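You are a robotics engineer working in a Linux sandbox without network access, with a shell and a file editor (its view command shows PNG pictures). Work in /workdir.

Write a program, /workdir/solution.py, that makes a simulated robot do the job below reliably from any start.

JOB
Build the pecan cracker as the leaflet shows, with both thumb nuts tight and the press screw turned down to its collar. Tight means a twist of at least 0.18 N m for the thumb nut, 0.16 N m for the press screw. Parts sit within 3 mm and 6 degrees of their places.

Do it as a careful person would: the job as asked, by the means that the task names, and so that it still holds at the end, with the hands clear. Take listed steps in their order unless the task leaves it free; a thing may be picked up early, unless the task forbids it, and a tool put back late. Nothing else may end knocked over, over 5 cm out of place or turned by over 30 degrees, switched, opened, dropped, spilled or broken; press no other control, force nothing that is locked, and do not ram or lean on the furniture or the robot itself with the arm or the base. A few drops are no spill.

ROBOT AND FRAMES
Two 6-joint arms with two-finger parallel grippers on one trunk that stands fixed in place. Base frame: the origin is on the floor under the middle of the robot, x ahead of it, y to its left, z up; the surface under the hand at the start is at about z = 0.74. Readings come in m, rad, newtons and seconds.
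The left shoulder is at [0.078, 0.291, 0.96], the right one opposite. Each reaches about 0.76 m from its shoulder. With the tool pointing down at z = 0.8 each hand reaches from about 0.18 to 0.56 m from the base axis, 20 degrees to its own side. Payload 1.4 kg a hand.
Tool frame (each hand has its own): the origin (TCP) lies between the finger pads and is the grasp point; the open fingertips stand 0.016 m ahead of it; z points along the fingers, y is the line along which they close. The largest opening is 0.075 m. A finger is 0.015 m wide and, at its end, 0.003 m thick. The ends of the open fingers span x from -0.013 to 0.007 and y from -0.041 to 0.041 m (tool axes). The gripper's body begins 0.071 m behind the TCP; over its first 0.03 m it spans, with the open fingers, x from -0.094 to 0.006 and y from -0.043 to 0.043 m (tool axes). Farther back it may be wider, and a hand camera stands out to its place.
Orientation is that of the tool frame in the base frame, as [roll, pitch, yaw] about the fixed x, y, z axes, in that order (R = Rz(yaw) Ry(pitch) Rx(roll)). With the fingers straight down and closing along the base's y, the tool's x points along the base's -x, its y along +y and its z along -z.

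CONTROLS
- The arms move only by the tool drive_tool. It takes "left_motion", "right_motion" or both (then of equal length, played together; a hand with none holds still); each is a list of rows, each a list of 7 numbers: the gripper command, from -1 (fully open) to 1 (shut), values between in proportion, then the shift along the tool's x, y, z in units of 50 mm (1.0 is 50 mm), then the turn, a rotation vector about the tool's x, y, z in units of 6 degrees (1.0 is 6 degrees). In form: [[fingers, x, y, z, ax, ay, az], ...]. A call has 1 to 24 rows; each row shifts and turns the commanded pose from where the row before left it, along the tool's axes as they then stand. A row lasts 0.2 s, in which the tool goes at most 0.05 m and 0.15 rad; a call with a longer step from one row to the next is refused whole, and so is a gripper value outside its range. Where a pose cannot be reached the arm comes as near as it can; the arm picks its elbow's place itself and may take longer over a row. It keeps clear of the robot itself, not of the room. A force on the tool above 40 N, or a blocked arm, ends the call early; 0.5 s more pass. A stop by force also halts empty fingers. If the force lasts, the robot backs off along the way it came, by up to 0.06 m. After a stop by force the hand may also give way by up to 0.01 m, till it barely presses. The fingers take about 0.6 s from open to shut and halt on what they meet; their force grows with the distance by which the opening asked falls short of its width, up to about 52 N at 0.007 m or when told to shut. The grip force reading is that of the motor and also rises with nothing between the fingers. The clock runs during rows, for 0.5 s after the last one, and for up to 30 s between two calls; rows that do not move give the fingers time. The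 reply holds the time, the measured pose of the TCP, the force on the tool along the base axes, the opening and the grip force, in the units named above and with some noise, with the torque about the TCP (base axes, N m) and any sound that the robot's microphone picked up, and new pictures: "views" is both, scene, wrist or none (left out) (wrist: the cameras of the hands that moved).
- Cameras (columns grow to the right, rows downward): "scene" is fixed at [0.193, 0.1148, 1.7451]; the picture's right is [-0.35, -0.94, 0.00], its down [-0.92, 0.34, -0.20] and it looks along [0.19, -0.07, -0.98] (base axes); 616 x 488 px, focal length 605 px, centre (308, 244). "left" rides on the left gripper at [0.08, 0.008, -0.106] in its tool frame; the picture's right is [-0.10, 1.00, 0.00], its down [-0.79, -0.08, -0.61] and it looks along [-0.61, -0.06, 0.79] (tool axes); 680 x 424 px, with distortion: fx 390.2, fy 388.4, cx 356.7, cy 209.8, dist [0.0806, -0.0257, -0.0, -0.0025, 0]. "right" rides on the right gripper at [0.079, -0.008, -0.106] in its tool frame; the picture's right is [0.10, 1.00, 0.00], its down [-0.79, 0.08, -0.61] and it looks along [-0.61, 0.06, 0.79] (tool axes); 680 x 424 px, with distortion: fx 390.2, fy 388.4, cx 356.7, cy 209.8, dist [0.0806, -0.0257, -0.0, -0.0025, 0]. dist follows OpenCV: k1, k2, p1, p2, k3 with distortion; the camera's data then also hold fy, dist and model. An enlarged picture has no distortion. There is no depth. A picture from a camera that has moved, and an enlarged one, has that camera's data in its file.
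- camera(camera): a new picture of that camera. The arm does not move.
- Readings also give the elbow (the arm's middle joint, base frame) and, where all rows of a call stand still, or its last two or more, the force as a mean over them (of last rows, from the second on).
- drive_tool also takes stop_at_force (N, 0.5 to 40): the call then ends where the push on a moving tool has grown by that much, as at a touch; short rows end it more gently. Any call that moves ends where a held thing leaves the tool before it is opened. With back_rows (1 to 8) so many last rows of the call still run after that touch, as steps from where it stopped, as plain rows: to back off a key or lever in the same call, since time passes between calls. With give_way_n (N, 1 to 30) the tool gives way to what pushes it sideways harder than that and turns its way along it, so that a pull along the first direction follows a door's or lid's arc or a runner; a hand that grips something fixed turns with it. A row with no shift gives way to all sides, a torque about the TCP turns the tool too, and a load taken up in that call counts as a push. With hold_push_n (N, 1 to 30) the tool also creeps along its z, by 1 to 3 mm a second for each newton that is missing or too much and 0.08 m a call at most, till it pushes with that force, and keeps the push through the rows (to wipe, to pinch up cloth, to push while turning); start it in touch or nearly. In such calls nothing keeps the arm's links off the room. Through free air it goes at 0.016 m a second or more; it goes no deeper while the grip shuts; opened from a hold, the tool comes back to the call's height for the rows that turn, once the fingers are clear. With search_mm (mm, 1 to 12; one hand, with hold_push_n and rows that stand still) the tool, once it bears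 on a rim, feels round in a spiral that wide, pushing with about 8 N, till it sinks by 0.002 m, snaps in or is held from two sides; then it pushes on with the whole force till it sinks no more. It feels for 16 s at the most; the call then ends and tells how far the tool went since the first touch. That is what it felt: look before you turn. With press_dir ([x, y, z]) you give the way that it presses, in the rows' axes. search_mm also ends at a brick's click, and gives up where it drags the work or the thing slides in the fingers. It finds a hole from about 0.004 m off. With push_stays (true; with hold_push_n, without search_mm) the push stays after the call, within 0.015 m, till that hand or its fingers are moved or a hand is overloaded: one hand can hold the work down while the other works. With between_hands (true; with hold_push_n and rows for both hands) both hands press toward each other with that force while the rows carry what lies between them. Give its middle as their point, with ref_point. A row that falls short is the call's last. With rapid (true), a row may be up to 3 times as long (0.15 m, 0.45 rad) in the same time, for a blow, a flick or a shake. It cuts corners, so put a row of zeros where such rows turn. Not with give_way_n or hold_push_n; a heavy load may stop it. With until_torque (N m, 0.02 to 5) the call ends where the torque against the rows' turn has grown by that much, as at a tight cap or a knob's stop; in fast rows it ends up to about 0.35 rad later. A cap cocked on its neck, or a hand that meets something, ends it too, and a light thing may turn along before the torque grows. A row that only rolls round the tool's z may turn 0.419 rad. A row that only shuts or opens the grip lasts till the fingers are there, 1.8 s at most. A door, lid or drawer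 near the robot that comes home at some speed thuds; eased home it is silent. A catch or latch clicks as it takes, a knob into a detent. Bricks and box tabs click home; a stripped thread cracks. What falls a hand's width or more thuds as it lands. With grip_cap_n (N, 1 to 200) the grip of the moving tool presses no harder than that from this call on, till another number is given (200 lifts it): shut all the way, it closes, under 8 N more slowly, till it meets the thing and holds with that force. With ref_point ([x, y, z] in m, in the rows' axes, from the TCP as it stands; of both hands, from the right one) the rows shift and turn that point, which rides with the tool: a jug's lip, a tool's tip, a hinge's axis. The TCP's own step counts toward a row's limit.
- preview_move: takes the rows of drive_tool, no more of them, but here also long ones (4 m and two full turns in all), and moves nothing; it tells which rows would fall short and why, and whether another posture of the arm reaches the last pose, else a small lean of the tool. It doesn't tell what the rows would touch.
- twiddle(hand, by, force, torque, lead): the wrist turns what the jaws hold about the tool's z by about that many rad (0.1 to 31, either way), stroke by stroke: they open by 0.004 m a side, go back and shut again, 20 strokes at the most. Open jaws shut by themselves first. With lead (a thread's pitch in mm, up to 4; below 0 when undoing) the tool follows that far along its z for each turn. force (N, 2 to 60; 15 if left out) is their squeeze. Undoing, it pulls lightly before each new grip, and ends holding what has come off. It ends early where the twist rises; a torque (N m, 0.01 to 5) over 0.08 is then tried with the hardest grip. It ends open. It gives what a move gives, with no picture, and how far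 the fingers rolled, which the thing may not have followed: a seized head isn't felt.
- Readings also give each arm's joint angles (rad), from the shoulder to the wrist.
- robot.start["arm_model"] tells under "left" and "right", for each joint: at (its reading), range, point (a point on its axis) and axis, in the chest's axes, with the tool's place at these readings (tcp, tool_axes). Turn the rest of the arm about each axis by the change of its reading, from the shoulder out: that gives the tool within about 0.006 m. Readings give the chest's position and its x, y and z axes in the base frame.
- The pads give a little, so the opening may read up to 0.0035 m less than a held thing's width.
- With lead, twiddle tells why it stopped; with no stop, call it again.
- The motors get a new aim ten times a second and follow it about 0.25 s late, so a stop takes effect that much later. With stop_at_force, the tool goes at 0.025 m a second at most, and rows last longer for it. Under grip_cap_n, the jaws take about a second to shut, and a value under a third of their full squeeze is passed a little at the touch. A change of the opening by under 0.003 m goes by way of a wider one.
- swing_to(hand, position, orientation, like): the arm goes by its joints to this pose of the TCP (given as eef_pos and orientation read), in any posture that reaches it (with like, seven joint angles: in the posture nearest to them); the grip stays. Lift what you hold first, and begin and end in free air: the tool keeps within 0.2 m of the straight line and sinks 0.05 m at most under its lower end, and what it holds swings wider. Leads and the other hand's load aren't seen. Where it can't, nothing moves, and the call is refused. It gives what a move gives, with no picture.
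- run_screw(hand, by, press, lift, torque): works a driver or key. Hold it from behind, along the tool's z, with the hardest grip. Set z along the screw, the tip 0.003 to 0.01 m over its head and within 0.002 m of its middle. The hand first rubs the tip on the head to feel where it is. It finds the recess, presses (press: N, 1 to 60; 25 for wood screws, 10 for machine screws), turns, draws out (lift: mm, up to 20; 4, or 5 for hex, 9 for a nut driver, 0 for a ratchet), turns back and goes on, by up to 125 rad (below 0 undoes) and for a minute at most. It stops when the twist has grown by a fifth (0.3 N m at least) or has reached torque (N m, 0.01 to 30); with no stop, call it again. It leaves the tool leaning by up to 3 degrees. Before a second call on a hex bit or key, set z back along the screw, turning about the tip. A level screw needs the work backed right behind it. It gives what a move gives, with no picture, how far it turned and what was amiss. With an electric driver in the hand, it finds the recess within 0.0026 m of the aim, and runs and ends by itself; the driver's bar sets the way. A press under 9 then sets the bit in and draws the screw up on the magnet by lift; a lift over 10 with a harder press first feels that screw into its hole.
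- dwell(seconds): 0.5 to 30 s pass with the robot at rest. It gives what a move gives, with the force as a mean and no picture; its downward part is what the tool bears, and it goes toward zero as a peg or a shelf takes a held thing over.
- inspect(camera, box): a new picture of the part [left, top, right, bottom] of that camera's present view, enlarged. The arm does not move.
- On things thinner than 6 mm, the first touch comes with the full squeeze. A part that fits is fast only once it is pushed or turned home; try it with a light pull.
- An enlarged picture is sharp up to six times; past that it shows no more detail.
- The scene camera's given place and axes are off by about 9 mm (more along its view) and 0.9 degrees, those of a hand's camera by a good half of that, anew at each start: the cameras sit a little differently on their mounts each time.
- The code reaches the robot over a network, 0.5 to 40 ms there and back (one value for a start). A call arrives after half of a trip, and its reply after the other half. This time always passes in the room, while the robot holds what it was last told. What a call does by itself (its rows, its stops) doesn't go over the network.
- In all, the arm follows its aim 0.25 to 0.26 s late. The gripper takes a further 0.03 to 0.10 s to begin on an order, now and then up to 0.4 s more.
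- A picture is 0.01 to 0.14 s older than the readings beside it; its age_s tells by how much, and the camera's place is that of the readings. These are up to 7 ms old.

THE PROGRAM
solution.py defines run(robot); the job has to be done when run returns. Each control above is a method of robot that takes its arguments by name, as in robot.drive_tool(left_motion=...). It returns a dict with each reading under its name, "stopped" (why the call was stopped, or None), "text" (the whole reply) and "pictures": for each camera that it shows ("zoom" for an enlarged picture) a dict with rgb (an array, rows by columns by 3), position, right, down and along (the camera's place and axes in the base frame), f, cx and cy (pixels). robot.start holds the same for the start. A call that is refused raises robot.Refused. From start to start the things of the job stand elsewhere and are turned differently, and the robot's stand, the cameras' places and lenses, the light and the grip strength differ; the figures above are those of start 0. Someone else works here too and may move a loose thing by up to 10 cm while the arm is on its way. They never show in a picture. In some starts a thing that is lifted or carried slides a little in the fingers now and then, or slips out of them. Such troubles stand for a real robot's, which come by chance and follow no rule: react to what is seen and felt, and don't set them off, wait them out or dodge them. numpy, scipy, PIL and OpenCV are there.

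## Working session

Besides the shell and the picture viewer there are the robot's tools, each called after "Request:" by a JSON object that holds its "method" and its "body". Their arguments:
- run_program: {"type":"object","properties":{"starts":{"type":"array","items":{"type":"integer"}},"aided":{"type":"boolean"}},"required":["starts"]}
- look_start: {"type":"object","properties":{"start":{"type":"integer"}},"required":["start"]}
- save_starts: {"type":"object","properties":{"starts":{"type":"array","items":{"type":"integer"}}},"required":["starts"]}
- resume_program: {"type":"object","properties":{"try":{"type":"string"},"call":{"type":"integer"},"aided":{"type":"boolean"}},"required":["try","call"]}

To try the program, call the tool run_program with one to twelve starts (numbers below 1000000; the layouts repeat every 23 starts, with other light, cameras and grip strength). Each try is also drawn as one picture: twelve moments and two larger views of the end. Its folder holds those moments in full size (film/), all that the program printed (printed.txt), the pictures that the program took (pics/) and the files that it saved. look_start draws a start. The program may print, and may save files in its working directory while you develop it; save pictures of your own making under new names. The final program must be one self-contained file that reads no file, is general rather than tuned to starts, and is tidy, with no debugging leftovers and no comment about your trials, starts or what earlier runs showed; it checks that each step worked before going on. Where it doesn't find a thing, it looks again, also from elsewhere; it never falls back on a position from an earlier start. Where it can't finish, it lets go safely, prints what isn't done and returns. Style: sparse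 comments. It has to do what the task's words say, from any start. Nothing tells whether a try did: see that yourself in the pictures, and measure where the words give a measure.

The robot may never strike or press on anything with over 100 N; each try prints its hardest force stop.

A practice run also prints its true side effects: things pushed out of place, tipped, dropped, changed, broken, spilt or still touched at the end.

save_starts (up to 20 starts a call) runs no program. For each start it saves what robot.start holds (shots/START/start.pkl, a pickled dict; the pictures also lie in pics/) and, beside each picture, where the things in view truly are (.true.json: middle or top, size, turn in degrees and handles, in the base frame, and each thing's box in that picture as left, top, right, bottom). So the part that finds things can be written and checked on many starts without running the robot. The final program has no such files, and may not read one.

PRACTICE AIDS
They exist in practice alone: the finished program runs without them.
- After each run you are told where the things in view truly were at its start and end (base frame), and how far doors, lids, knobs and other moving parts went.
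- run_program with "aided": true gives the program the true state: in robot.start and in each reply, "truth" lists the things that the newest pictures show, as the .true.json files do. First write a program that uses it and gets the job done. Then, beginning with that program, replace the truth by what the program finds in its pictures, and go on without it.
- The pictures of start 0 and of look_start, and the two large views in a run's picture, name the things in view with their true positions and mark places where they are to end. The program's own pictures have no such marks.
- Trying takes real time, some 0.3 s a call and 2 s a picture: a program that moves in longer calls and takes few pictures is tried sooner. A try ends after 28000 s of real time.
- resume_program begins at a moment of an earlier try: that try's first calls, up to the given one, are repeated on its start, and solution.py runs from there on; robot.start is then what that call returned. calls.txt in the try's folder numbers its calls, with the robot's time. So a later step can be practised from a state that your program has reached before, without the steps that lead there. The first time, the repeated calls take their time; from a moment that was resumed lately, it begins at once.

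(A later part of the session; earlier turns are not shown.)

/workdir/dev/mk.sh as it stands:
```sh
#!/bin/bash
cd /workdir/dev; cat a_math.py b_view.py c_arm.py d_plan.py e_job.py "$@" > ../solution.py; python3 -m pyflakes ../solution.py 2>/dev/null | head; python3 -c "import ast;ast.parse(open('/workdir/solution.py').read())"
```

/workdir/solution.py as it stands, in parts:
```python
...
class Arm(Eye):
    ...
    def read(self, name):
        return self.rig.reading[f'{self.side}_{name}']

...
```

```bash
cd /workdir/dev && ./mk.sh && cd .. && awk 'length > 125 {print FILENAME": "FNR": "length}' solution.py; grep -n "open(\|pickle\|truth\|imwrite\|print(" solution.py; python3 - <<'E'
import ast, re, collections
src=open('/workdir/solution.py').read()
t=ast.parse(src)
names=collections.Counter(re.findall(r'[A-Za-z_]\w*',src))
for n in ast.walk(t):
    if isinstance(n,(ast.FunctionDef,ast.ClassDef)) and names[n.name]==1: print('unused def',n.name)
    if isinstance(n,ast.Name) and isinstance(n.ctx,ast.Store) and names[n.id]==1: print('unused name',n.id,n.lineno)
    if isinstance(n,ast.Attribute) and isinstance(n.ctx,ast.Store) and names[n.attr]==1: print('unused attr',n.attr,n.lineno)
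for f in ast.walk(t):
    if isinstance(f,ast.FunctionDef):
        st={n.id for n in ast.walk(f) if isinstance(n,ast.Name) and isinstance(n.ctx,ast.Store)}
        ld={n.id for n in ast.walk(f) if isinstance(n,ast.Name) and isinstance(n.ctx,ast.Load)}
        args={a.arg for a in f.args.args}
        for u in (st|args)-ld-{'_','self'}: print('unused local',f.name,u)
E
grep -n "#" solution.py; tail -5 solution.py; md5sum solution.py
```

```text
2152:            print(f'Setback: {trouble}')
2175:            print('Not done: ' + ', '.join(step[0] for step in self.todo))
unused def run
28:# ---------------------------------------------------------------- rigid motions
164:# ---------------------------------------------------------------- pictures
244:# ---------------------------------------------------------------- shapes of the parts
412:# For each loose part: WAIST is the height of its middle and HOLD that of the fingertips on it; WIDTH and OPEN are
413:# gripper openings; TOUCH, REST and HOME are its heights over the table when it first meets the cracker, when it has
414:# slid on and when it is home. LIES are the tilts in which it may come to rest, each with a number of directions;
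415:# on the cracker it may also lean.
745:# ---------------------------------------------------------------- what the pictures have told
826:# ---------------------------------------------------------------- cameras and arms
1132:# ---------------------------------------------------------------- the room and the choice of grips
1527:# ---------------------------------------------------------------- finding things
1537:    # Survey stations: x, y, z, heading, pitch. The right arm takes their mirror images.
1541:    # Calibration views of the base: turn, pitch, side lean.
1765:# ---------------------------------------------------------------- taking and putting down
1907:# ---------------------------------------------------------------- the job
            print('Not done: ' + ', '.join(step[0] for step in self.todo))


def run(robot):
    Job(robot).build()
688900ad58c126f8e233e977404eb915  solution.py
```

Request:
{"method": "run_program", "body": {"starts": [39,41,42,43,44,45,63,71,72,80], "aided": false}}

```text
start 39: the program ran to its end; ended at 1326 s after 760 calls; force stops 0; side effects: none; picture: runs/049_start39/film.png
truly, at the start (base frame, m): cracker base middle [0.453, 0.049, 0.798], turned -110.0 degrees; anvil cup middle [0.283, -0.022, 0.753], turned 152.0 degrees; cracker bridge middle [0.443, 0.292, 0.752], turned 48.0 degrees; thumb nut middle [0.361, -0.366, 0.748], turned 64.0 degrees; thumb nut middle [0.277, -0.268, 0.748], turned 92.0 degrees; press screw middle [0.559, -0.168, 0.777], turned -95.0 degrees; oak block middle [0.455, -0.29, 0.76], turned -90.0 degrees; cracker leaflet middle [0.728, 0.136, 0.873], turned -80.0 degrees
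truly, at the end (base frame, m): cracker base middle [0.453, 0.049, 0.798], turned -110.0 degrees; anvil cup middle [0.452, 0.049, 0.771], turned -156.0 degrees; cracker bridge middle [0.452, 0.048, 0.843], turned 70.0 degrees; thumb nut middle [0.473, 0.105, 0.855], turned -115.0 degrees; thumb nut middle [0.432, -0.008, 0.855], turned 135.0 degrees; press screw middle [0.452, 0.048, 0.857], turned 120.0 degrees; oak block middle [0.455, -0.29, 0.76], turned -90.0 degrees
Setback: the left arm was stopped in row 21 (left hand): the held thing left the tool; the commanded pose is now the measured one

start 41: the program ran to its end; ended at 1336 s after 821 calls; force stops 0; side effects: none; picture: runs/049_start41/film.png
truly, at the start (base frame, m): cracker base middle [0.38, 0.039, 0.798], turned -149.0 degrees; anvil cup middle [0.318, -0.161, 0.753], turned -8.0 degrees; cracker bridge middle [0.322, 0.223, 0.752], turned 80.0 degrees; thumb nut middle [0.503, -0.128, 0.748], turned -58.0 degrees; thumb nut middle [0.563, -0.166, 0.748], turned -85.0 degrees; press screw middle [0.311, -0.249, 0.777], turned -160.0 degrees; oak block middle [0.455, -0.24, 0.76], turned -90.0 degrees; cracker leaflet middle [0.666, 0.19, 0.873], turned -84.0 degrees
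truly, at the end (base frame, m): cracker base middle [0.38, 0.038, 0.798], turned -148.0 degrees; anvil cup middle [0.38, 0.038, 0.771], turned 40.0 degrees; cracker bridge middle [0.38, 0.038, 0.843], turned 31.0 degrees; thumb nut middle [0.329, 0.007, 0.855], turned 43.0 degrees; thumb nut middle [0.431, 0.07, 0.855], turned -10.0 degrees; press screw middle [0.38, 0.038, 0.857], turned -93.0 degrees; oak block middle [0.455, -0.24, 0.76], turned -90.0 degrees; berry sprig middle [0.538, 0.656, 0.786], turned -90.0 degrees
Setback: the thumb nut is not where it was
Setback: the right arm was stopped in row 8 (right hand): the held thing left the tool; the commanded pose is now the measured one

start 42: the program ran to its end; ended at 1493 s after 906 calls; force stops 0; side effects: none; picture: runs/049_start42/film.png
truly, at the start (base frame, m): cracker base middle [0.472, -0.098, 0.798], turned 6.0 degrees; anvil cup middle [0.372, 0.035, 0.753], turned -58.0 degrees; cracker bridge middle [0.37, 0.237, 0.752], turned 176.0 degrees; thumb nut middle [0.413, -0.219, 0.748], turned 124.0 degrees; thumb nut middle [0.303, -0.171, 0.748], turned -179.0 degrees; press screw middle [0.32, -0.348, 0.777], turned -150.0 degrees; oak block middle [0.455, -0.29, 0.76], turned -90.0 degrees
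truly, at the end (base frame, m): cracker base middle [0.472, -0.098, 0.798], turned 6.0 degrees; anvil cup middle [0.472, -0.099, 0.771], turned -107.0 degrees; cracker bridge middle [0.472, -0.098, 0.843], turned -174.0 degrees; thumb nut middle [0.412, -0.105, 0.855], turned -79.0 degrees; thumb nut middle [0.532, -0.092, 0.855], turned -169.0 degrees; press screw middle [0.472, -0.098, 0.857], turned -14.0 degrees; oak block middle [0.455, -0.29, 0.76], turned -90.0 degrees; berry sprig middle [0.538, 0.606, 0.786], turned -90.0 degrees
Setback: the anvil cup is not where it was
Setback: the bridge does not line up
Setback: the base is not where it was
Setback: the way is out of reach of the left arm

start 43: the program ran to its end; ended at 1371 s after 807 calls; force stops 0; side effects: none; picture: runs/049_start43/film.png
truly, at the start (base frame, m): cracker base middle [0.485, 0.107, 0.798], turned -178.0 degrees; anvil cup middle [0.3, -0.017, 0.753], turned 11.0 degrees; cracker bridge middle [0.338, 0.331, 0.752], turned -34.0 degrees; thumb nut middle [0.25, 0.17, 0.748], turned 85.0 degrees; thumb nut middle [0.31, 0.143, 0.748], turned 126.0 degrees; press screw middle [0.359, -0.159, 0.777], turned -87.0 degrees; oak block middle [0.455, -0.19, 0.76], turned -90.0 degrees; cracker leaflet middle [0.731, 0.2, 0.873], turned -100.0 degrees
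truly, at the end (base frame, m): cracker base middle [0.485, 0.108, 0.798], turned -178.0 degrees; cracker bridge middle [0.484, 0.108, 0.843], turned -179.0 degrees; thumb nut middle [0.545, 0.109, 0.855], turned 172.0 degrees; thumb nut middle [0.425, 0.106, 0.855], turned -119.0 degrees; press screw middle [0.484, 0.108, 0.857], turned 17.0 degrees; oak block middle [0.455, -0.19, 0.76], turned -90.0 degrees
Setback: the left arm was stopped in row 14 (left hand): the held thing left the tool; the commanded pose is now the measured one

start 44: the program ran to its end; ended at 399 s after 295 calls; force stops 0; side effects: none; picture: runs/049_start44/film.png
truly, at the start (base frame, m): cracker base middle [0.339, -0.026, 0.798], turned -37.0 degrees; anvil cup middle [0.524, 0.254, 0.753], turned -160.0 degrees; cracker bridge middle [0.334, 0.261, 0.752], turned 8.0 degrees; thumb nut middle [0.445, 0.138, 0.748], turned 89.0 degrees; thumb nut middle [0.511, -0.079, 0.748], turned -57.0 degrees; press screw middle [0.534, 0.035, 0.777], turned -47.0 degrees; oak block middle [0.455, -0.24, 0.76], turned -90.0 degrees
truly, at the end (base frame, m): cracker base middle [0.339, -0.026, 0.798], turned -37.0 degrees; anvil cup middle [0.67, 0.12, 0.754], turned 174.0 degrees; cracker bridge middle [0.334, 0.261, 0.752], turned 8.0 degrees; thumb nut middle [0.445, 0.138, 0.748], turned 89.0 degrees; thumb nut middle [0.511, -0.079, 0.748], turned -57.0 degrees; press screw middle [0.534, 0.035, 0.777], turned -47.0 degrees; oak block middle [0.455, -0.24, 0.76], turned -90.0 degrees; berry sprig middle [0.538, 0.656, 0.786], turned -90.0 degrees
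Setback: the left arm was stopped in row 15 (left hand): the held thing left the tool; the commanded pose is now the measured one
Setback: the anvil cup is out of reach
Setback: the anvil cup is out of reach
Setback: the anvil cup is out of reach
Setback: the anvil cup is out of reach
Setback: the anvil cup is out of reach
Setback: the anvil cup is out of reach
Setback: the anvil cup is out of reach
Setback: the anvil cup is out of reach
Not done: the anvil cup in its ring, the bridge on the posts, the first thumb nut tight, the second thumb nut tight, the press screw down to its collar

start 45: the program ran to its end; ended at 1021 s after 629 calls; force stops 0; side effects: cracker nut on the floor; picture: runs/049_start45/film.png
truly, at the start (base frame, m): cracker base middle [0.407, 0.231, 0.798], turned 2.0 degrees; anvil cup middle [0.578, 0.285, 0.753], turned -92.0 degrees; cracker bridge middle [0.56, 0.441, 0.752], turned 134.0 degrees; thumb nut middle [0.478, 0.031, 0.748], turned 123.0 degrees; thumb nut middle [0.564, -0.018, 0.748], turned 95.0 degrees; press screw middle [0.369, -0.163, 0.777], turned 64.0 degrees; oak block middle [0.555, -0.09, 0.76], turned -90.0 degrees
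truly, at the end (base frame, m): cracker base middle [0.407, 0.231, 0.798], turned 2.0 degrees; cracker bridge middle [0.406, 0.231, 0.843], turned 2.0 degrees; thumb nut middle [0.347, 0.229, 0.855], turned -163.0 degrees; press screw middle [0.369, -0.163, 0.777], turned 64.0 degrees
Setback: the thumb nut was not found
Setback: the thumb nut was not found
Setback: the thumb nut was not found
Not done: the second thumb nut tight, the press screw down to its collar

start 63: the program ran to its end; ended at 1487 s after 897 calls; force stops 0; side effects: none; picture: runs/049_start63/film.png
truly, at the start (base frame, m): cracker base middle [0.55, -0.009, 0.798], turned -167.0 degrees; anvil cup middle [0.425, 0.119, 0.753], turned -55.0 degrees; cracker bridge middle [0.517, 0.382, 0.752], turned -11.0 degrees; thumb nut middle [0.309, -0.033, 0.748], turned 169.0 degrees; thumb nut middle [0.322, 0.058, 0.748], turned 14.0 degrees; press screw middle [0.538, 0.117, 0.777], turned 175.0 degrees; oak block middle [0.505, -0.14, 0.76], turned -90.0 degrees
truly, at the end (base frame, m): cracker base middle [0.434, -0.016, 0.798], turned -166.0 degrees; anvil cup middle [0.434, -0.016, 0.771], turned -129.0 degrees; cracker bridge middle [0.435, -0.016, 0.843], turned -166.0 degrees; thumb nut middle [0.492, -0.001, 0.855], turned -97.0 degrees; thumb nut middle [0.376, -0.031, 0.855], turned 95.0 degrees; press screw middle [0.435, -0.016, 0.857], turned -130.0 degrees
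Setback: the thumb nut is not where it was

start 71: the program ran to its end; ended at 1212 s after 712 calls; force stops 0; side effects: none; picture: runs/049_start71/film.png
truly, at the start (base frame, m): cracker base middle [0.449, 0.243, 0.798], turned 12.0 degrees; anvil cup middle [0.498, 0.467, 0.753], turned -67.0 degrees; cracker bridge middle [0.319, 0.406, 0.752], turned 2.0 degrees; thumb nut middle [0.273, -0.125, 0.748], turned 2.0 degrees; thumb nut middle [0.343, 0.135, 0.748], turned 100.0 degrees; press screw middle [0.5, 0.104, 0.777], turned -18.0 degrees; oak block middle [0.455, -0.09, 0.76], turned -90.0 degrees
truly, at the end (base frame, m): cracker base middle [0.449, 0.243, 0.798], turned 12.0 degrees; anvil cup middle [0.448, 0.243, 0.771], turned -57.0 degrees; cracker bridge middle [0.448, 0.243, 0.843], turned -169.0 degrees; thumb nut middle [0.39, 0.231, 0.855], turned 132.0 degrees; thumb nut middle [0.508, 0.255, 0.855], turned -128.0 degrees; press screw middle [0.448, 0.243, 0.857], turned 50.0 degrees
Setback: the thumb nut is not where it was
Setback: the left arm was stopped in row 2 (left hand): the held thing left the tool; the commanded pose is now the measured one

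start 72: the program ran to its end; ended at 959 s after 593 calls; force stops 0; side effects: none; picture: runs/049_start72/film.png
truly, at the start (base frame, m): cracker base middle [0.376, -0.011, 0.798], turned -49.0 degrees; anvil cup middle [0.201, 0.083, 0.753], turned 128.0 degrees; cracker bridge middle [0.443, 0.167, 0.752], turned -139.0 degrees; thumb nut middle [0.526, -0.187, 0.748], turned -115.0 degrees; thumb nut middle [0.205, -0.056, 0.748], turned 88.0 degrees; press screw middle [0.217, -0.194, 0.777], turned 120.0 degrees; oak block middle [0.405, -0.24, 0.76], turned -90.0 degrees; cracker leaflet middle [0.639, 0.132, 0.873], turned -87.0 degrees; whole pecan middle [0.668, -0.229, 0.755], turned -4.0 degrees; whole pecan middle [0.689, -0.231, 0.754], turned 2.0 degrees
truly, at the end (base frame, m): cracker base middle [0.376, -0.011, 0.798], turned -49.0 degrees; anvil cup middle [0.377, -0.011, 0.771], turned 134.0 degrees; cracker bridge middle [0.377, -0.012, 0.843], turned -49.0 degrees; thumb nut middle [0.415, -0.057, 0.855], turned -23.0 degrees; thumb nut middle [0.337, 0.034, 0.855], turned 142.0 degrees; press screw middle [0.21, -0.238, 0.756], turned 150.0 degrees; oak block middle [0.405, -0.24, 0.76], turned -90.0 degrees; berry sprig middle [0.488, 0.656, 0.786], turned -90.0 degrees
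Setback: the press screw is not where it was
Setback: the press screw is out of reach
Setback: the press screw is out of reach
Setback: the press screw is out of reach
Setback: the press screw is out of reach
Setback: the press screw is out of reach
Setback: the press screw is out of reach
Setback: the press screw is out of reach
Setback: the press screw is out of reach
Not done: the press screw down to its collar

start 80: the program ran to its end; ended at 1194 s after 708 calls; force stops 0; side effects: none; picture: runs/049_start80/film.png
truly, at the start (base frame, m): cracker base middle [0.393, -0.139, 0.798], turned -177.0 degrees; anvil cup middle [0.647, 0.157, 0.753], turned -119.0 degrees; cracker bridge middle [0.608, -0.032, 0.752], turned -58.0 degrees; thumb nut middle [0.409, -0.348, 0.748], turned 18.0 degrees; thumb nut middle [0.29, -0.31, 0.748], turned -112.0 degrees; press screw middle [0.65, -0.168, 0.777], turned -41.0 degrees; oak block middle [0.505, -0.29, 0.76], turned -90.0 degrees; berry sprig middle [0.588, 0.606, 0.786], turned -90.0 degrees
truly, at the end (base frame, m): cracker base middle [0.393, -0.139, 0.798], turned -177.0 degrees; anvil cup middle [0.393, -0.139, 0.771], turned 161.0 degrees; cracker bridge middle [0.394, -0.14, 0.843], turned 3.0 degrees; thumb nut middle [0.453, -0.136, 0.855], turned 95.0 degrees; thumb nut middle [0.333, -0.142, 0.855], turned 37.0 degrees; press screw middle [0.394, -0.14, 0.857], turned 26.0 degrees; oak block middle [0.505, -0.29, 0.76], turned -90.0 degrees; berry sprig middle [0.588, 0.606, 0.786], turned -90.0 degrees
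```

```bash
cd /workdir/runs; for s in 44 45 72; do ls 049_start$s; ls 049_start$s/pics | wc -l; ls 049_start$s/film; done; head -c 1500 049_start45/calls.txt; cat ../dev/x_dev.py; cat ../dev/tr.sh ../dev/st.py ../dev/mont.py
```

```text
calls.txt
film
film.png
pics
printed.txt
solution.py
228
00_0s.png
01_13s.png
02_38s.png
03_63s.png
04_89s.png
05_112s.png
06_135s.png
07_173s.png
08_223s.png
09_274s.png
10_340s.png
11_399s.png
calls.txt
film
film.png
pics
printed.txt
solution.py
350
00_0s.png
01_32s.png
02_79s.png
03_119s.png
04_168s.png
05_238s.png
06_377s.png
07_532s.png
08_690s.png
09_775s.png
10_883s.png
11_1021s.png
calls.txt
film
film.png
pics
printed.txt
solution.py
276
00_0s.png
01_24s.png
02_62s.png
03_104s.png
04_152s.png
05_216s.png
06_304s.png
07_437s.png
08_615s.png
09_722s.png
10_846s.png
11_959s.png
1 0.8 s swing_to
2 1.5 s swing_to
3 5.3 s drive_tool
4 6.0 s swing_to
5 9.1 s drive_tool
6 9.8 s swing_to
7 9.8 s camera
8 10.0 s inspect
9 10.0 s camera
10 10.2 s inspect
11 10.3 s inspect
12 10.6 s inspect
13 10.8 s inspect
14 10.9 s inspect
15 15.2 s drive_tool
16 15.9 s swing_to
17 15.9 s camera
18 18.6 s drive_tool
19 19.3 s swing_to
20 19.3 s camera
21 22.6 s drive_tool
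22 23.3 s swing_to
23 23.3 s camera
24 26.5 s drive_tool
25 27.3 s swing_to
26 27.3 s camera
27 27.5 s inspect
28 32.0 s drive_tool
29 32.7 s swing_to
30 32.7 s camera
31 32.9 s inspect
32 35.6 s drive_tool
33 36.3 s swing_to
34 36.3 s camera
35 36.5 s inspect
36 39.6 s drive_tool
37 40.4 s swing_to
38 40.4 s camera
39 40.6 s inspect
40 43.8 s drive_tool
41 44.5 s swing_to
42 44.5 s camera
43 48.8 s drive_tool
44 49.5 s swing_to
45 55.1 s drive_tool
46 57.6 s drive_tool
47 58.3 s swing_to
48 58.3 s camera
49 62.7 s drive_tool
50 63.4 s swing_to
51 63.4 s camera
52 68.8 s drive_tool
53 72.4 s drive_tool
54 73.1 s swing_to
55 73.1 s camera
56 78.5 s drive_tool
57 80.6 s drive_tool
58 81.3 s swing_to
59 81.3 s camera
60 84.1 s drive_tool
61 84.8 s swing_to
62 84.8 s camera
63 91.0 s drive_tool
64 93.7 s drive_tool
65 94.4 s swing_to
66 99.3 s drive_tool
67 100.0 s swing_to
68 101.2 s drive_tool
69 101.2 s camera
70 101.2 s inspect
71 101.4 s inspect
72 102.1 s preview_move
73 102.1 s preview_move
74 103.2 s drive_tool
75 105.1 s drive_tool
76 105.8 s swing_to
77 108.8 s drive_tool
78 108.8 s camera
79 108.8
# ---- development helpers
import pickle, time, copy, glob, traceback, functools
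np.set_printoptions(precision=2, suppress=True, linewidth=250)
LOG, EXAM, OFFSET, DEPTH, TRUTH, JOB = [], [], [0], [0], {}, [None]
TR = open('trace.txt', 'w')
def ncall(): return len(LOG) + OFFSET[0]
def note(*a): print(f'{ncall():4d}' + ' ' * DEPTH[0], *a, file=TR, flush=True)
def mm(v):
    v = np.asarray(v); return np.r_[v[:3] * 1e3, np.degrees(v[3:])]
def lag(arm):
    q = arm.chain.ik(arm.aim); return np.degrees(q - arm.q) if q is not None else None
_call = Rig.call
T0, LIMIT = time.time(), [4500, 9999]
class Abort(BaseException): pass
def _logged(self, name, **kw):
    if time.time() - T0 > LIMIT[0] or ncall() >= LIMIT[1]: raise Abort()
    try: reply = _call(self, name, **kw)
    except self.robot.Refused as e: note('REFUSED', name, e); raise
    LOG.append(dict(name=name, kw=kw, r={k: v for k, v in self.reading.items() if k not in ('pictures', 'arm_model')}, x=self.belief.x.copy(),
                    arms={s: dict(q=a.q.copy(), aim=a.aim.copy(), cam=a.camera(), pose=a.pose(), hold=a.hold) for s, a in self.arms.items()}))
    if reply.get('stopped'): note('STOPPED', name, reply['stopped'])
    elif name != 'preview_move' and 'out of reach' in reply['text']: note('REACH', name, [l for l in reply['text'].split('\n') if 'out of reach' in l])
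    snd = [l for l in reply['text'].split('\n') if 'sound' in l or 'heard' in l]
    if snd: note('SOUND', snd)
    return reply
Rig.call = _logged
_vinit = View.__init__
def _vi(self, p): _vinit(self, p); self.call = ncall()
View.__init__ = _vi
def nearest(job, p, z=False):
    ts = [t for t in job.rig.reading.get('truth', []) if 'centre' in t and 'pecan' != t['name']]
    return min(ts, key=lambda t: norm((np.array(t['centre']) - p)[:3 if z else 2]), default=None)
def versus(job, shape, T):
    c = apply(T, shape.height / 2 * UP); t = nearest(job, c, True)
    return '' if t is None else f"| {t['name']} err {(c - t['centre']) * 1e3} tilt {t['tilt']} yaw {np.degrees(wrap(yaw_of(T) - rad(t['yaw'] + 30 * (shape is Screw)), getattr(shape, 'period', 0) or 1e-9)):.1f}"
def show(a):
    if isinstance(a, Eye): return a.side
    if isinstance(a, type): return a.__name__
    if isinstance(a, Thing): return f'{a.shape.__name__}{a.pose[:3, 3] * 1e3}'
    if isinstance(a, Grip): return f'Grip({a.cost:.1f} {a.arm.side} p{np.degrees(a.pitch):.0f} take{np.degrees(a.take):.0f} put{np.degrees(a.put):.0f} sw{np.degrees(a.sweep):.0f})'
    if isinstance(a, np.ndarray) and a.shape == (4, 4): return f'T{np.round(a[:3, 3] * 1e3)}'
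    if isinstance(a, (list, tuple)): return ','.join(show(x) for x in a)
    if isinstance(a, (float, np.floating)): return f'{a:.3f}'
    if isinstance(a, (bool, np.bool_, int, type(None))): return str(a)
    return '.'
def wrapm(cls, name, before=True, after=None):
    f = getattr(cls, name)
    def g(self, *a, **k):
        if before: note(name, *map(show, a))
        DEPTH[0] += 1
        try: r = f(self, *a, **k)
        except Trouble as e:
            if not getattr(e, 'told', 0): note('TROUBLE', e); e.told = 1
            raise
        finally: DEPTH[0] -= 1
        if after: after(self, r, *a, **k)
        return r
    setattr(cls, name, g)
FITS = []
_match = match
def match(view, shape, M, *a, **k):
    fit = _match(view, shape, M, *a, **k); FITS.append((view, shape, fit)); return fit
REF = []
_refine = refine
def refine(zoom, rough):
    r = _refine(zoom, rough); REF.append((zoom, rough, r)); return r
def _exam(job, r, eye, view, guesses, spans, spread=None):
    guess = guesses[0][1]; shapes = [g[0] for g in guesses]; guesses = [(s.__name__, T) for s, T in guesses]
    if REF:
        z, rough, (shape, fit) = REF.pop(); T = eye.camera() @ fit.M
        note('exam', eye.side, ' '.join(f'{s.__name__}:{f.score:.2f}/{f.seen}' for s, f in rough + [(shape, fit)]), 'OK' if r else 'NO', T[:3, 3] * 1e3, *(('ax', T[:3, 2], len(guesses)) if len(guesses) > 9 else ('d', mm(gap(T, guess)))), versus(job, shape, T))
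        EXAM.append(dict(view=view.call, zoom=z.call, side=eye.side, shapes=[s.__name__ for s in shapes], shape=shape.__name__, cam=eye.camera(), guess=guess, guesses=guesses, spans=spans, spread=spread, M=fit.M, score=fit.score,
                     blockers=[(s.__name__ if isinstance(s, type) else eye.width, p) for s, p in view.blockers], truth=nearest(job, apply(T, shape.height / 2 * UP), True), ok=bool(r)))
    else: note('exam', eye.side, shapes[0].__name__, 'nothing', f'{max(f.merit() for v, s, f in FITS):.2f}', guess[:3, 3] * 1e3)
    FITS.clear()
wrapm(Scout, 'examine', False, _exam)
def _sight(job, r, eye, view=None):
    f = max((x[2] for x in FITS if x[1] is Base), key=Fit.evidence); n = len(FITS); FITS.clear(); b = job.belief
    note('sight', eye.side, f'{f.score:.2f}/{f.seen}', r, f'n{n}', mm(untwist(inv(f.prior) @ f.M)), versus(job, Base, b.base()) if DEPTH[0] < 3 or not r else '')
wrapm(Scout, 'sight', False, _sight)
for n in ('survey', 'calibrate', 'overlook'): wrapm(Scout, n)
for n in ('fetch', 'pick', 'set_aside', 'insert', 'start_thread', 'tighten', 'mount', 'recover', 'confirm', 'let_go', 'check_seat', 'draw_near'): wrapm(Job, n)
wrapm(Job, 'inspect', False, lambda j, r, arm, part: note('inspect', 'model', part.pose[:3, 3] * 1e3, 'seen', None if r is None else mm(untwist(r))))
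wrapm(Job, 'pull_tight', False, lambda j, r, arm, tool, start: note('pull', r, [e['r'][arm.side + '_torque'][2] for e in itertools.takewhile(lambda e: 'grip_cap_n' not in e['kw'], LOG[::-1])][::-1]))
for n in ('carrying', 'turning', 'righting'): wrapm(Planner, n, False, lambda p, r, *a: note('plan', show(r)))
wrapm(Planner, 'hauling', False, lambda p, r: note('plan', show(r), r and r[2] * 1e3))
wrapm(Planner, 'place_aside', False, lambda p, r, a: note('place', show(r), f'tilt {np.degrees(tilt_of(r)):.0f}'))
def state(arm):
    job = JOB[0]; T = arm.pose() @ (arm.hold if arm.holds else np.eye(4))
    return f"{mm(untwist(inv(job.belief.base()) @ T))[:5 if arm.holds else 3]} h{np.degrees(heading_of(arm.pose())):.0f} lag {lag(arm)} F {arm.read('contact_force')} T {arm.read('torque')} w {arm.width * 1e3:.1f}/{arm.read('gripper_force')}"
wrapm(Arm, 'settle', False, lambda a, r, goal, point=(0, 0, 0), *x, **k: note('settle', f'{r:.1f}', mm(gap(a.pose() @ shift(*point), goal @ shift(*point)))))
wrapm(Arm, 'learn_fingers', False, lambda a, r, v: note('fingers', r, len(v), mm(a.belief.part(a.side, 0)), np.degrees(a.belief.part(a.side, 1))))
for n in ('sink', 'feel_way_in'): wrapm(Arm, n, False, lambda a, r, *x, n=n, **k: note(n, state(a)))
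def _traced(a, r, poses, press=0, **k):
    if np.any(press) or k or (a.holds and a.pose()[2, 3] < .88 and norm(a.pose()[:2, 3] - a.belief.base()[:2, 3]) < .08): note('trace', len(poses), r, state(a))
wrapm(Arm, 'trace', False, _traced)
wrapm(Arm, 'fingers', False, lambda a, r, w, f=200: w or note('shut', f, a.width, a.read('gripper_force')))

class _P(pickle.Pickler):
    def persistent_id(self, o):
        if isinstance(o, type) and globals().get(o.__name__) is o and o.__module__ == Job.__module__: return o.__name__
        if o is JOB[0].rig.robot: return 'robot'
        if isinstance(o, dict) and 'rgb' in o: return 'none'
def keep(job):
    _P(open(f'state_{ncall()}.pkl', 'wb')).dump(job); note('KEPT', ncall())
def restore(robot, run, call):
    class U(pickle.Unpickler):
        def persistent_load(self, i): return robot if i == 'robot' else None if i == 'none' else globals()[i]
    OFFSET[0] = call
    job = JOB[0] = U(open(glob.glob(f'/workdir/runs/{run}*/state_{call}.pkl')[0], 'rb')).load()
    job.room.__dict__.setdefault('upset', job.room.__dict__.pop('strays', set()))
    return job
for n in ('fetch', 'insert', 'tighten'):
    def k(self, *a, f=getattr(Job, n)):
        keep(self); return f(self, *a)
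    setattr(Job, n, k)
_build = Job.build
wrapm(Job, 'mount', False, lambda j, r, *a: [note('lags', x.side, np.degrees(x.lag).ravel()) for x in j.arms])
def _b(self):
    JOB[0] = self; t = time.process_time()
    try: _build(self)
    except Abort: print('ABORTED'); note('ABORTED')
    except Exception: note(traceback.format_exc()); raise
    finally:
        note('END', self.rig.reading['clock'], 'cpu', time.process_time() - t); pickle.dump(dict(log=LOG, exam=EXAM), open('log.pkl', 'wb'))
Job.build = _b
#!/bin/bash
# tr.sh RUN from to [extra exclusion]
awk -v a=$2 -v b=$3 '$1>=a && $1<=b' /workdir/runs/$1*/trace.txt | grep -v "settle\|overlook\|KEPT\|recover\|survey${4:+\|$4}" | sed -E 's/( [A-Za-z]+:[0-9.]+\/[0-9]+){3,}( [A-Za-z]+:[0-9.]+\/[0-9]+)/ ..\2/; s/ +/ /g; s/lag \[[^]]*\]//' | cut -c1-190
exec(open('/workdir/dev/ex.py').read().split("if __name__")[0])
class FakeRobot:
    class Refused(Exception): pass
    def preview_move(self,**k): return dict(text='every row is in reach')
def state(run,call):
    class U(pickle.Unpickler):
        def persistent_load(self,i): return FakeRobot() if i=='robot' else None if i=='none' else globals()[i]
        def find_class(self,m,n): return globals()[n] if n in globals() and not m.startswith('numpy') and m!='builtins' else super().find_class(m,n)
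    j=U(open(glob.glob(f'/workdir/runs/{run}*/state_{call}.pkl')[0],'rb')).load(); j.make_way=lambda a:None
    return j
def sh(g): return 'NONE' if g is None else f'{g.cost:4.1f} {g.arm.side[0]} p{np.degrees(g.pitch):.0f} {np.degrees(g.take):.0f}>{np.degrees(g.put):.0f}/{np.degrees(g.sweep):.0f}'
import sys
from PIL import Image, ImageDraw
out=sys.argv[1]; cols=int(sys.argv[2]); sc=float(sys.argv[3]); fs=sys.argv[4:]
ims=[Image.open(f).convert('RGB') for f in fs]
w=int(max(i.width for i in ims)*sc); h=int(max(i.height for i in ims)*sc)
rows=(len(ims)+cols-1)//cols
M=Image.new('RGB',(w*cols,h*rows))
for k,(i,f) in enumerate(zip(ims,fs)):
    i=i.resize((int(i.width*sc),int(i.height*sc)),Image.LANCZOS) if sc!=1 else i
    ImageDraw.Draw(i).text((3,3),f.split('/')[-1],fill=(0,255,255))
    M.paste(i,(k%cols*w,k//cols*h))
M.save(out)
```

View /workdir/runs/049_start44/film.png

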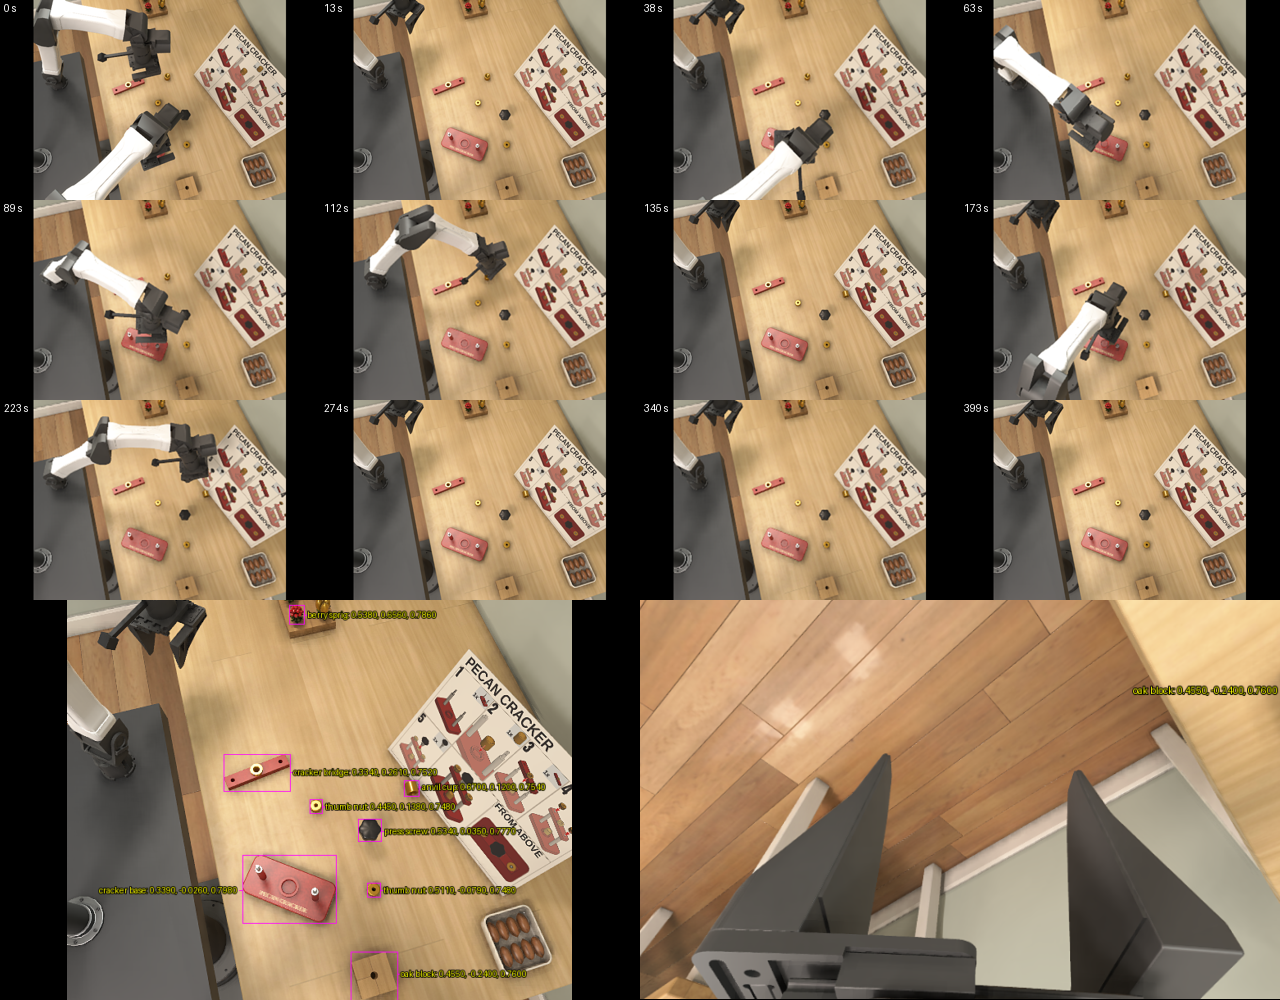

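View /workdir/runs/049_start45/film.png

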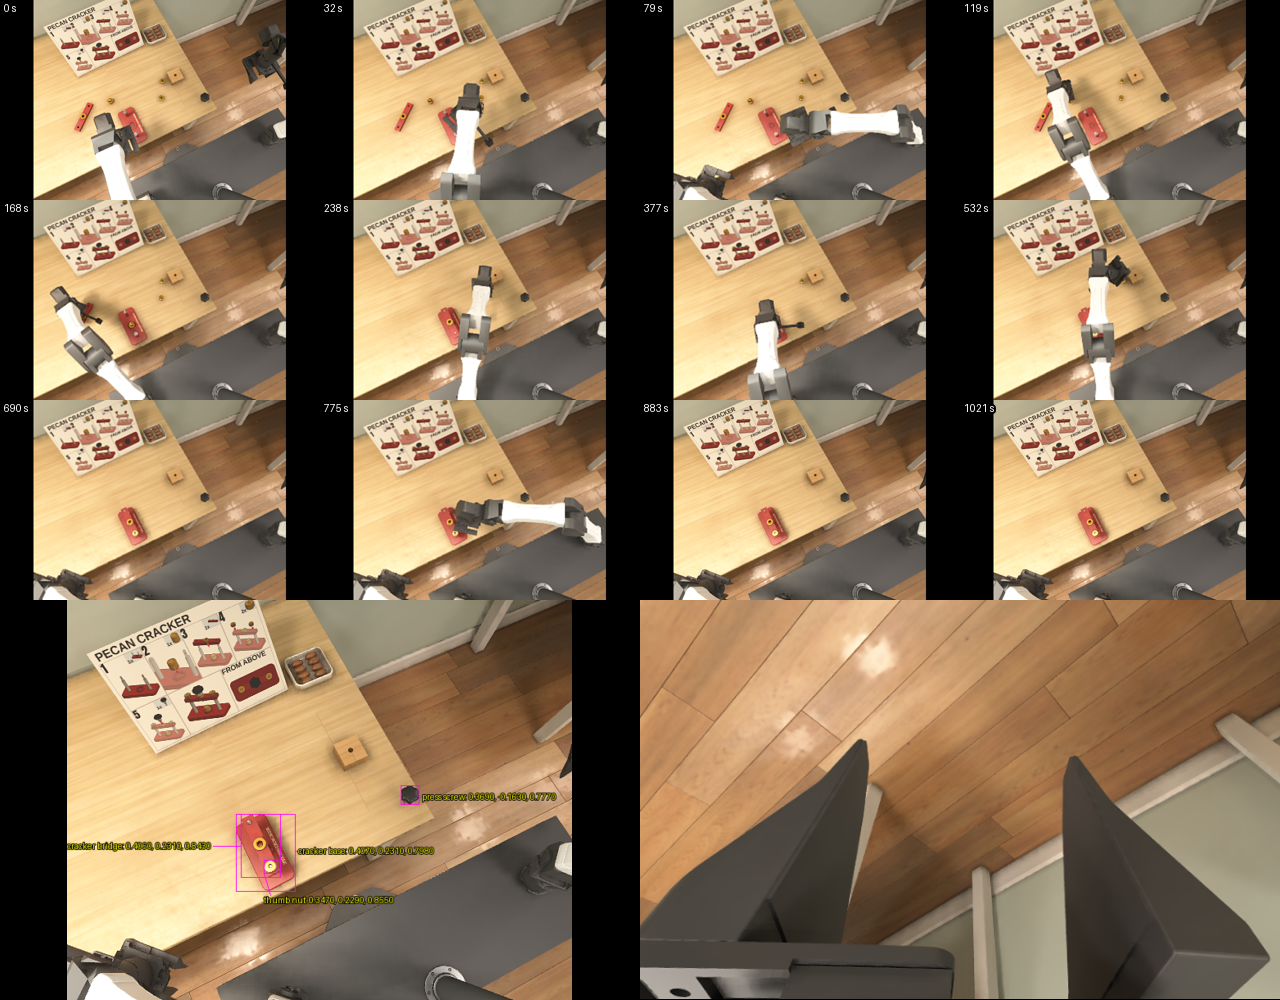

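View /workdir/runs/049_start72/film.png

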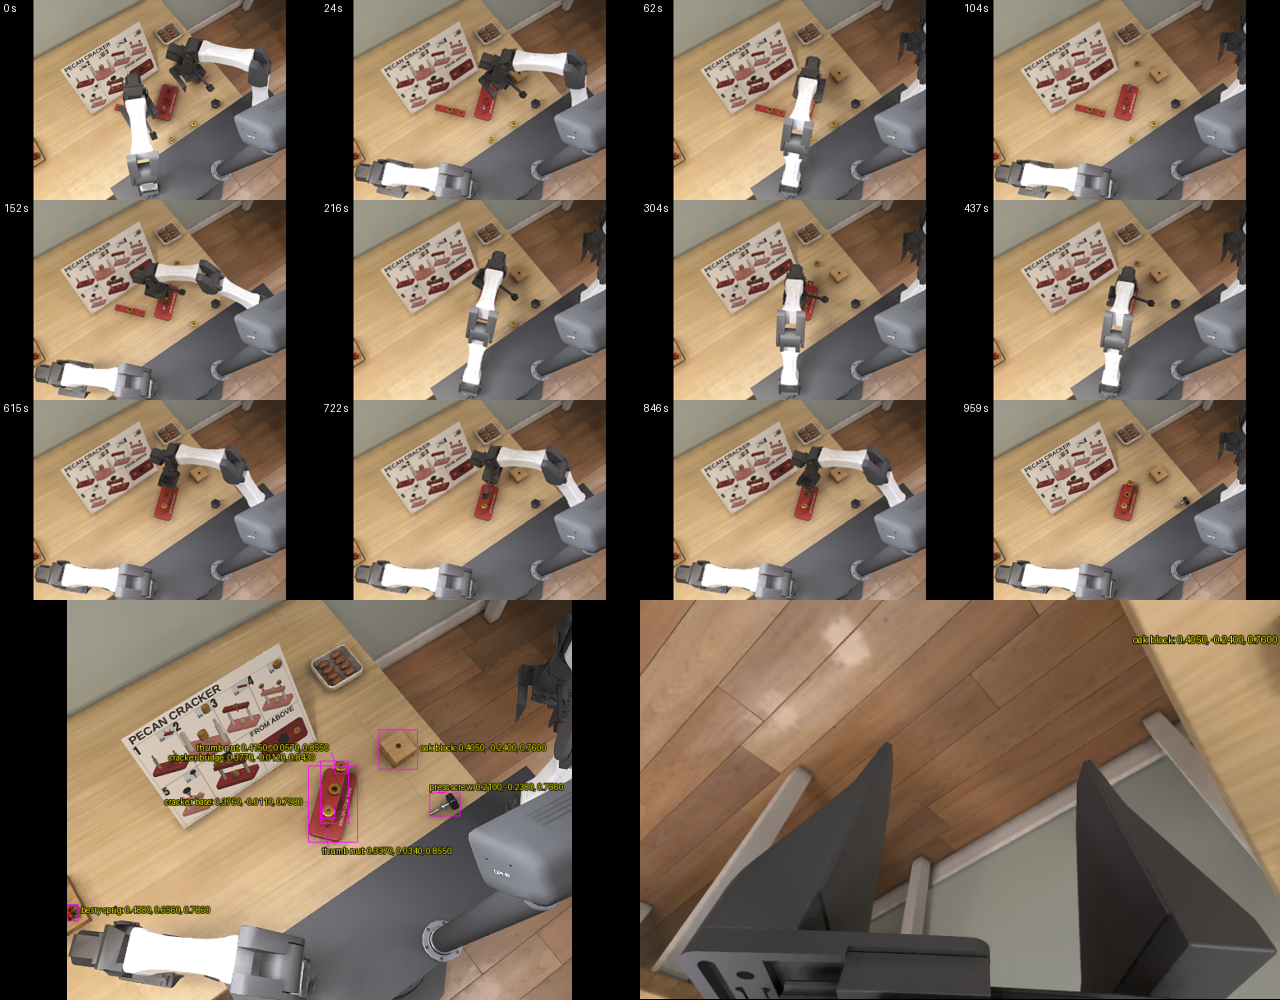

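```bash
cd /workdir/runs; awk '$2>490 && $2<640' 049_start45/calls.txt | tr '\n' ';'; echo; ls 049_start45/pics | grep png | tr '\n' ' '; echo; awk '$2>840' 049_start72/calls.txt | tr '\n' ';'; echo;  ls 049_start72/pics | grep png | tail -50 | tr '\n' ' '; cat 049_start72/pics/$(ls 049_start72/pics | grep json | tail -1)
```

```text
315 490.1 s drive_tool;316 495.4 s drive_tool;317 497.3 s drive_tool;318 500.4 s drive_tool;319 501.1 s swing_to;320 501.9 s swing_to;321 503.0 s drive_tool;322 503.0 s camera;323 503.1 s inspect;324 505.4 s drive_tool;325 506.9 s drive_tool;326 508.0 s drive_tool;327 509.1 s drive_tool;328 509.8 s swing_to;329 510.9 s drive_tool;330 513.0 s drive_tool;331 513.0 s camera;332 513.2 s inspect;333 514.7 s drive_tool;334 520.1 s drive_tool;335 521.9 s drive_tool;336 522.6 s swing_to;337 523.7 s drive_tool;338 523.7 s camera;339 523.8 s inspect;340 524.1 s inspect;341 524.3 s inspect;342 525.3 s preview_move;343 525.3 s preview_move;344 525.5 s preview_move;345 527.0 s drive_tool;346 532.4 s drive_tool;347 534.6 s drive_tool;348 535.3 s swing_to;349 538.4 s drive_tool;350 538.4 s camera;351 538.5 s inspect;352 540.6 s drive_tool;353 542.3 s drive_tool;354 542.4 s camera;355 542.4 s inspect;356 545.0 s drive_tool;357 546.7 s drive_tool;358 548.5 s drive_tool;359 550.0 s drive_tool;360 552.1 s drive_tool;361 552.1 s camera;362 552.1 s inspect;363 554.4 s drive_tool;364 559.7 s drive_tool;365 561.2 s drive_tool;366 562.0 s swing_to;367 563.7 s drive_tool;368 563.7 s camera;369 563.7 s inspect;370 566.0 s drive_tool;371 567.9 s drive_tool;372 568.6 s swing_to;373 569.7 s drive_tool;374 571.9 s drive_tool;375 576.1 s drive_tool;376 580.1 s drive_tool;377 580.8 s swing_to;378 581.9 s drive_tool;379 581.9 s camera;380 587.9 s drive_tool;381 589.0 s drive_tool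;382 589.7 s swing_to;383 589.7 s camera;384 595.2 s drive_tool;385 596.5 s drive_tool;386 597.2 s swing_to;387 598.3 s drive_tool;388 598.3 s camera;389 603.7 s drive_tool;390 605.8 s drive_tool;391 606.6 s swing_to;392 607.7 s drive_tool;393 607.7 s camera;394 615.3 s drive_tool;395 616.0 s swing_to;396 621.4 s drive_tool;397 624.7 s drive_tool;398 625.4 s swing_to;399 625.4 s camera;400 630.0 s drive_tool;401 630.8 s swing_to;402 630.8 s camera;403 635.1 s drive_tool;404 635.9 s swing_to;405 635.9 s camera;
000_left.png 000_right.png 000_scene.png 008_scene.png 009_zoom.png 010_scene.png 011_zoom.png 012_zoom.png 013_zoom.png 014_zoom.png 015_zoom.png 019_left.png 022_left.png 026_left.png 029_left.png 030_zoom.png 034_left.png 035_zoom.png 038_left.png 039_zoom.png 043_left.png 044_zoom.png 047_left.png 055_right.png 059_right.png 064_right.png 069_right.png 073_right.png 082_left.png 083_zoom.png 084_zoom.png 092_left.png 093_zoom.png 097_left.png 098_zoom.png 109_left.png 110_left.png 111_zoom.png 115_left.png 118_left.png 119_zoom.png 120_left.png 123_left.png 125_left.png 137_left.png 138_zoom.png 143_left.png 144_zoom.png 152_left.png 153_zoom.png 156_left.png 157_zoom.png 168_left.png 169_left.png 170_zoom.png 174_left.png 176_left.png 177_zoom.png 178_left.png 183_left.png 197_left.png 198_zoom.png 203_left.png 204_zoom.png 211_left.png 212_zoom.png 218_left.png 219_zoom.png 232_left.png 233_left.png 234_zoom.png 239_left.png 241_left.png 242_zoom.png 243_left.png 246_left.png 265_left.png 269_left.png 270_zoom.png 278_left.png 279_zoom.png 308_left.png 309_zoom.png 340_left.png 341_zoom.png 363_left.png 364_zoom.png 372_left.png 373_zoom.png 379_left.png 380_zoom.png 381_zoom.png 382_zoom.png 392_left.png 393_zoom.png 396_left.png 397_zoom.png 403_left.png 404_zoom.png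 411_left.png 412_zoom.png 422_left.png 426_scene.png 431_left.png 436_left.png 443_right.png 446_right.png 449_right.png 455_left.png 459_left.png 462_left.png 465_left.png 468_left.png 471_left.png 474_left.png 477_left.png 483_right.png 484_zoom.png 487_right.png 490_right.png 491_zoom.png 494_right.png 497_right.png 500_right.png 503_right.png 507_right.png 512_scene.png 517_left.png 522_left.png 528_right.png 532_right.png 535_right.png 541_left.png 544_left.png 547_left.png 550_left.png 554_left.png 557_left.png 560_left.png 563_left.png 568_right.png 569_zoom.png 572_right.png 575_right.png 576_zoom.png 579_right.png 583_right.png 586_right.png 589_right.png 592_right.png 597_scene.png 598_zoom.png 603_left.png 608_left.png 614_right.png 617_right.png 620_right.png 627_left.png 630_left.png 633_left.png 636_left.png 639_left.png 640_zoom.png 643_left.png 646_left.png 649_left.png 654_right.png 655_zoom.png 659_right.png 662_right.png 665_right.png 668_right.png 671_right.png 674_right.png 677_right.png 
497 840.4 s drive_tool;498 841.1 s drive_tool;499 843.1 s drive_tool;500 844.7 s drive_tool;501 845.4 s swing_to;502 846.1 s swing_to;503 847.3 s drive_tool;504 847.3 s camera;505 847.5 s inspect;506 849.0 s drive_tool;507 850.5 s drive_tool;508 851.6 s drive_tool;509 852.8 s drive_tool;510 853.9 s drive_tool;511 854.7 s swing_to;512 855.8 s drive_tool;513 857.9 s drive_tool;514 858.0 s camera;515 858.1 s inspect;516 859.9 s drive_tool;517 865.3 s drive_tool;518 867.2 s drive_tool;519 867.9 s swing_to;520 868.0 s camera;521 868.1 s inspect;522 868.8 s preview_move;523 868.9 s preview_move;524 870.0 s drive_tool;525 873.5 s drive_tool;526 874.3 s swing_to;527 876.4 s drive_tool;528 876.5 s camera;529 877.3 s swing_to;530 878.2 s drive_tool;531 880.4 s drive_tool;532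 885.5 s drive_tool;533 886.3 s swing_to;534 886.3 s camera;535 888.2 s inspect;536 894.4 s drive_tool;537 895.1 s swing_to;538 895.1 s camera;539 898.4 s inspect;540 899.3 s preview_move;541 900.1 s swing_to;542 901.0 s drive_tool;543 902.9 s drive_tool;544 903.7 s swing_to;545 903.7 s camera;546 906.2 s inspect;547 906.6 s preview_move;548 907.4 s swing_to;549 908.3 s drive_tool;550 910.2 s drive_tool;551 911.0 s swing_to;552 911.0 s camera;553 913.5 s inspect;554 914.0 s preview_move;555 914.8 s swing_to;556 915.7 s drive_tool;557 917.6 s drive_tool;558 918.4 s swing_to;559 918.4 s camera;560 920.8 s inspect;561 921.5 s preview_move;562 922.2 s swing_to;563 923.1 s drive_tool;564 925.0 s drive_tool;565 925.8 s swing_to;566 925.8 s camera;567 928.3 s inspect;568 928.9 s preview_move;569 929.6 s swing_to;570 930.6 s drive_tool;571 932.5 s drive_tool;572 933.2 s swing_to;573 933.2 s camera;574 935.6 s inspect;575 936.0 s preview_move;576 936.7 s swing_to;577 937.7 s drive_tool;578 939.5 s drive_tool;579 940.3 s swing_to;580 940.3 s camera;581 942.8 s inspect;582 943.2 s preview_move;583 943.9 s swing_to;584 944.9 s drive_tool;585 946.8 s drive_tool;586 947.5 s swing_to;587 947.6 s camera;588 950.0 s inspect;589 950.9 s preview_move;590 951.6 s swing_to;591 952.6 s drive_tool;592 957.9 s drive_tool;593 958.7 s swing_to;
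398_left.png 399_zoom.png 407_right.png 408_zoom.png 415_right.png 416_zoom.png 418_right.png 419_zoom.png 428_right.png 429_right.png 430_zoom.png 434_right.png 436_right.png 437_zoom.png 438_right.png 441_right.png 460_right.png 464_right.png 465_zoom.png 474_right.png 475_zoom.png 500_right.png 501_zoom.png 530_right.png 531_zoom.png 556_right.png 557_zoom.png 566_right.png 567_zoom.png 572_right.png 573_zoom.png 580_right.png 586_scene.png 587_zoom.png 590_right.png 591_zoom.png 597_right.png 598_zoom.png 604_right.png 605_zoom.png 611_right.png 612_zoom.png 618_right.png 619_zoom.png 626_right.png 627_zoom.png 633_right.png 634_zoom.png 640_right.png 641_zoom.png {"position": [0.1617, -0.3644, 1.0162], "right": [-0.9298, 0.3679, -0.0001], "down": [0.2885, 0.7295, 0.6203], "along": [0.2283, 0.5767, -0.7844], "f": 1259.5, "cx": 301.8, "cy": 464.5, "age_s": 0.035}
```

```bash
cd /workdir/runs/049_start45/pics; python3 ../../../dev/mont.py /tmp/m45.png 3 0.7 379_left.png 380_zoom.png 392_left.png 393_zoom.png 396_left.png 397_zoom.png 403_left.png 404_zoom.png 411_left.png 412_zoom.png 422_left.png 426_scene.png; cd ../../049_start72/pics;  python3 ../../../dev/mont.py /tmp/m72.png 3 0.7 572_right.png 573_zoom.png 580_right.png 586_scene.png 590_right.png 591_zoom.png; cat 572_right.json 580_right.json
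```

```text
{"position": [0.137, -0.1488, 1.0176], "right": [0.379, 0.9254, 0.0062], "down": [0.7332, -0.3044, 0.6082], "along": [0.5647, -0.226, -0.7938], "f": 390.2, "cx": 356.7, "cy": 209.8, "fy": 388.4, "dist": [0.0806, -0.0257, -0.0, -0.0025, 0], "model": "radial", "age_s": 0.041}{"position": [0.1396, -0.2474, 0.9426], "right": [-0.6075, 0.7943, -0.0079], "down": [0.5599, 0.4353, 0.705], "along": [0.5633, 0.4239, -0.7092], "f": 390.2, "cx": 356.7, "cy": 209.8, "fy": 388.4, "dist": [0.0806, -0.0257, -0.0, -0.0025, 0], "model": "radial", "age_s": 0.029}
```

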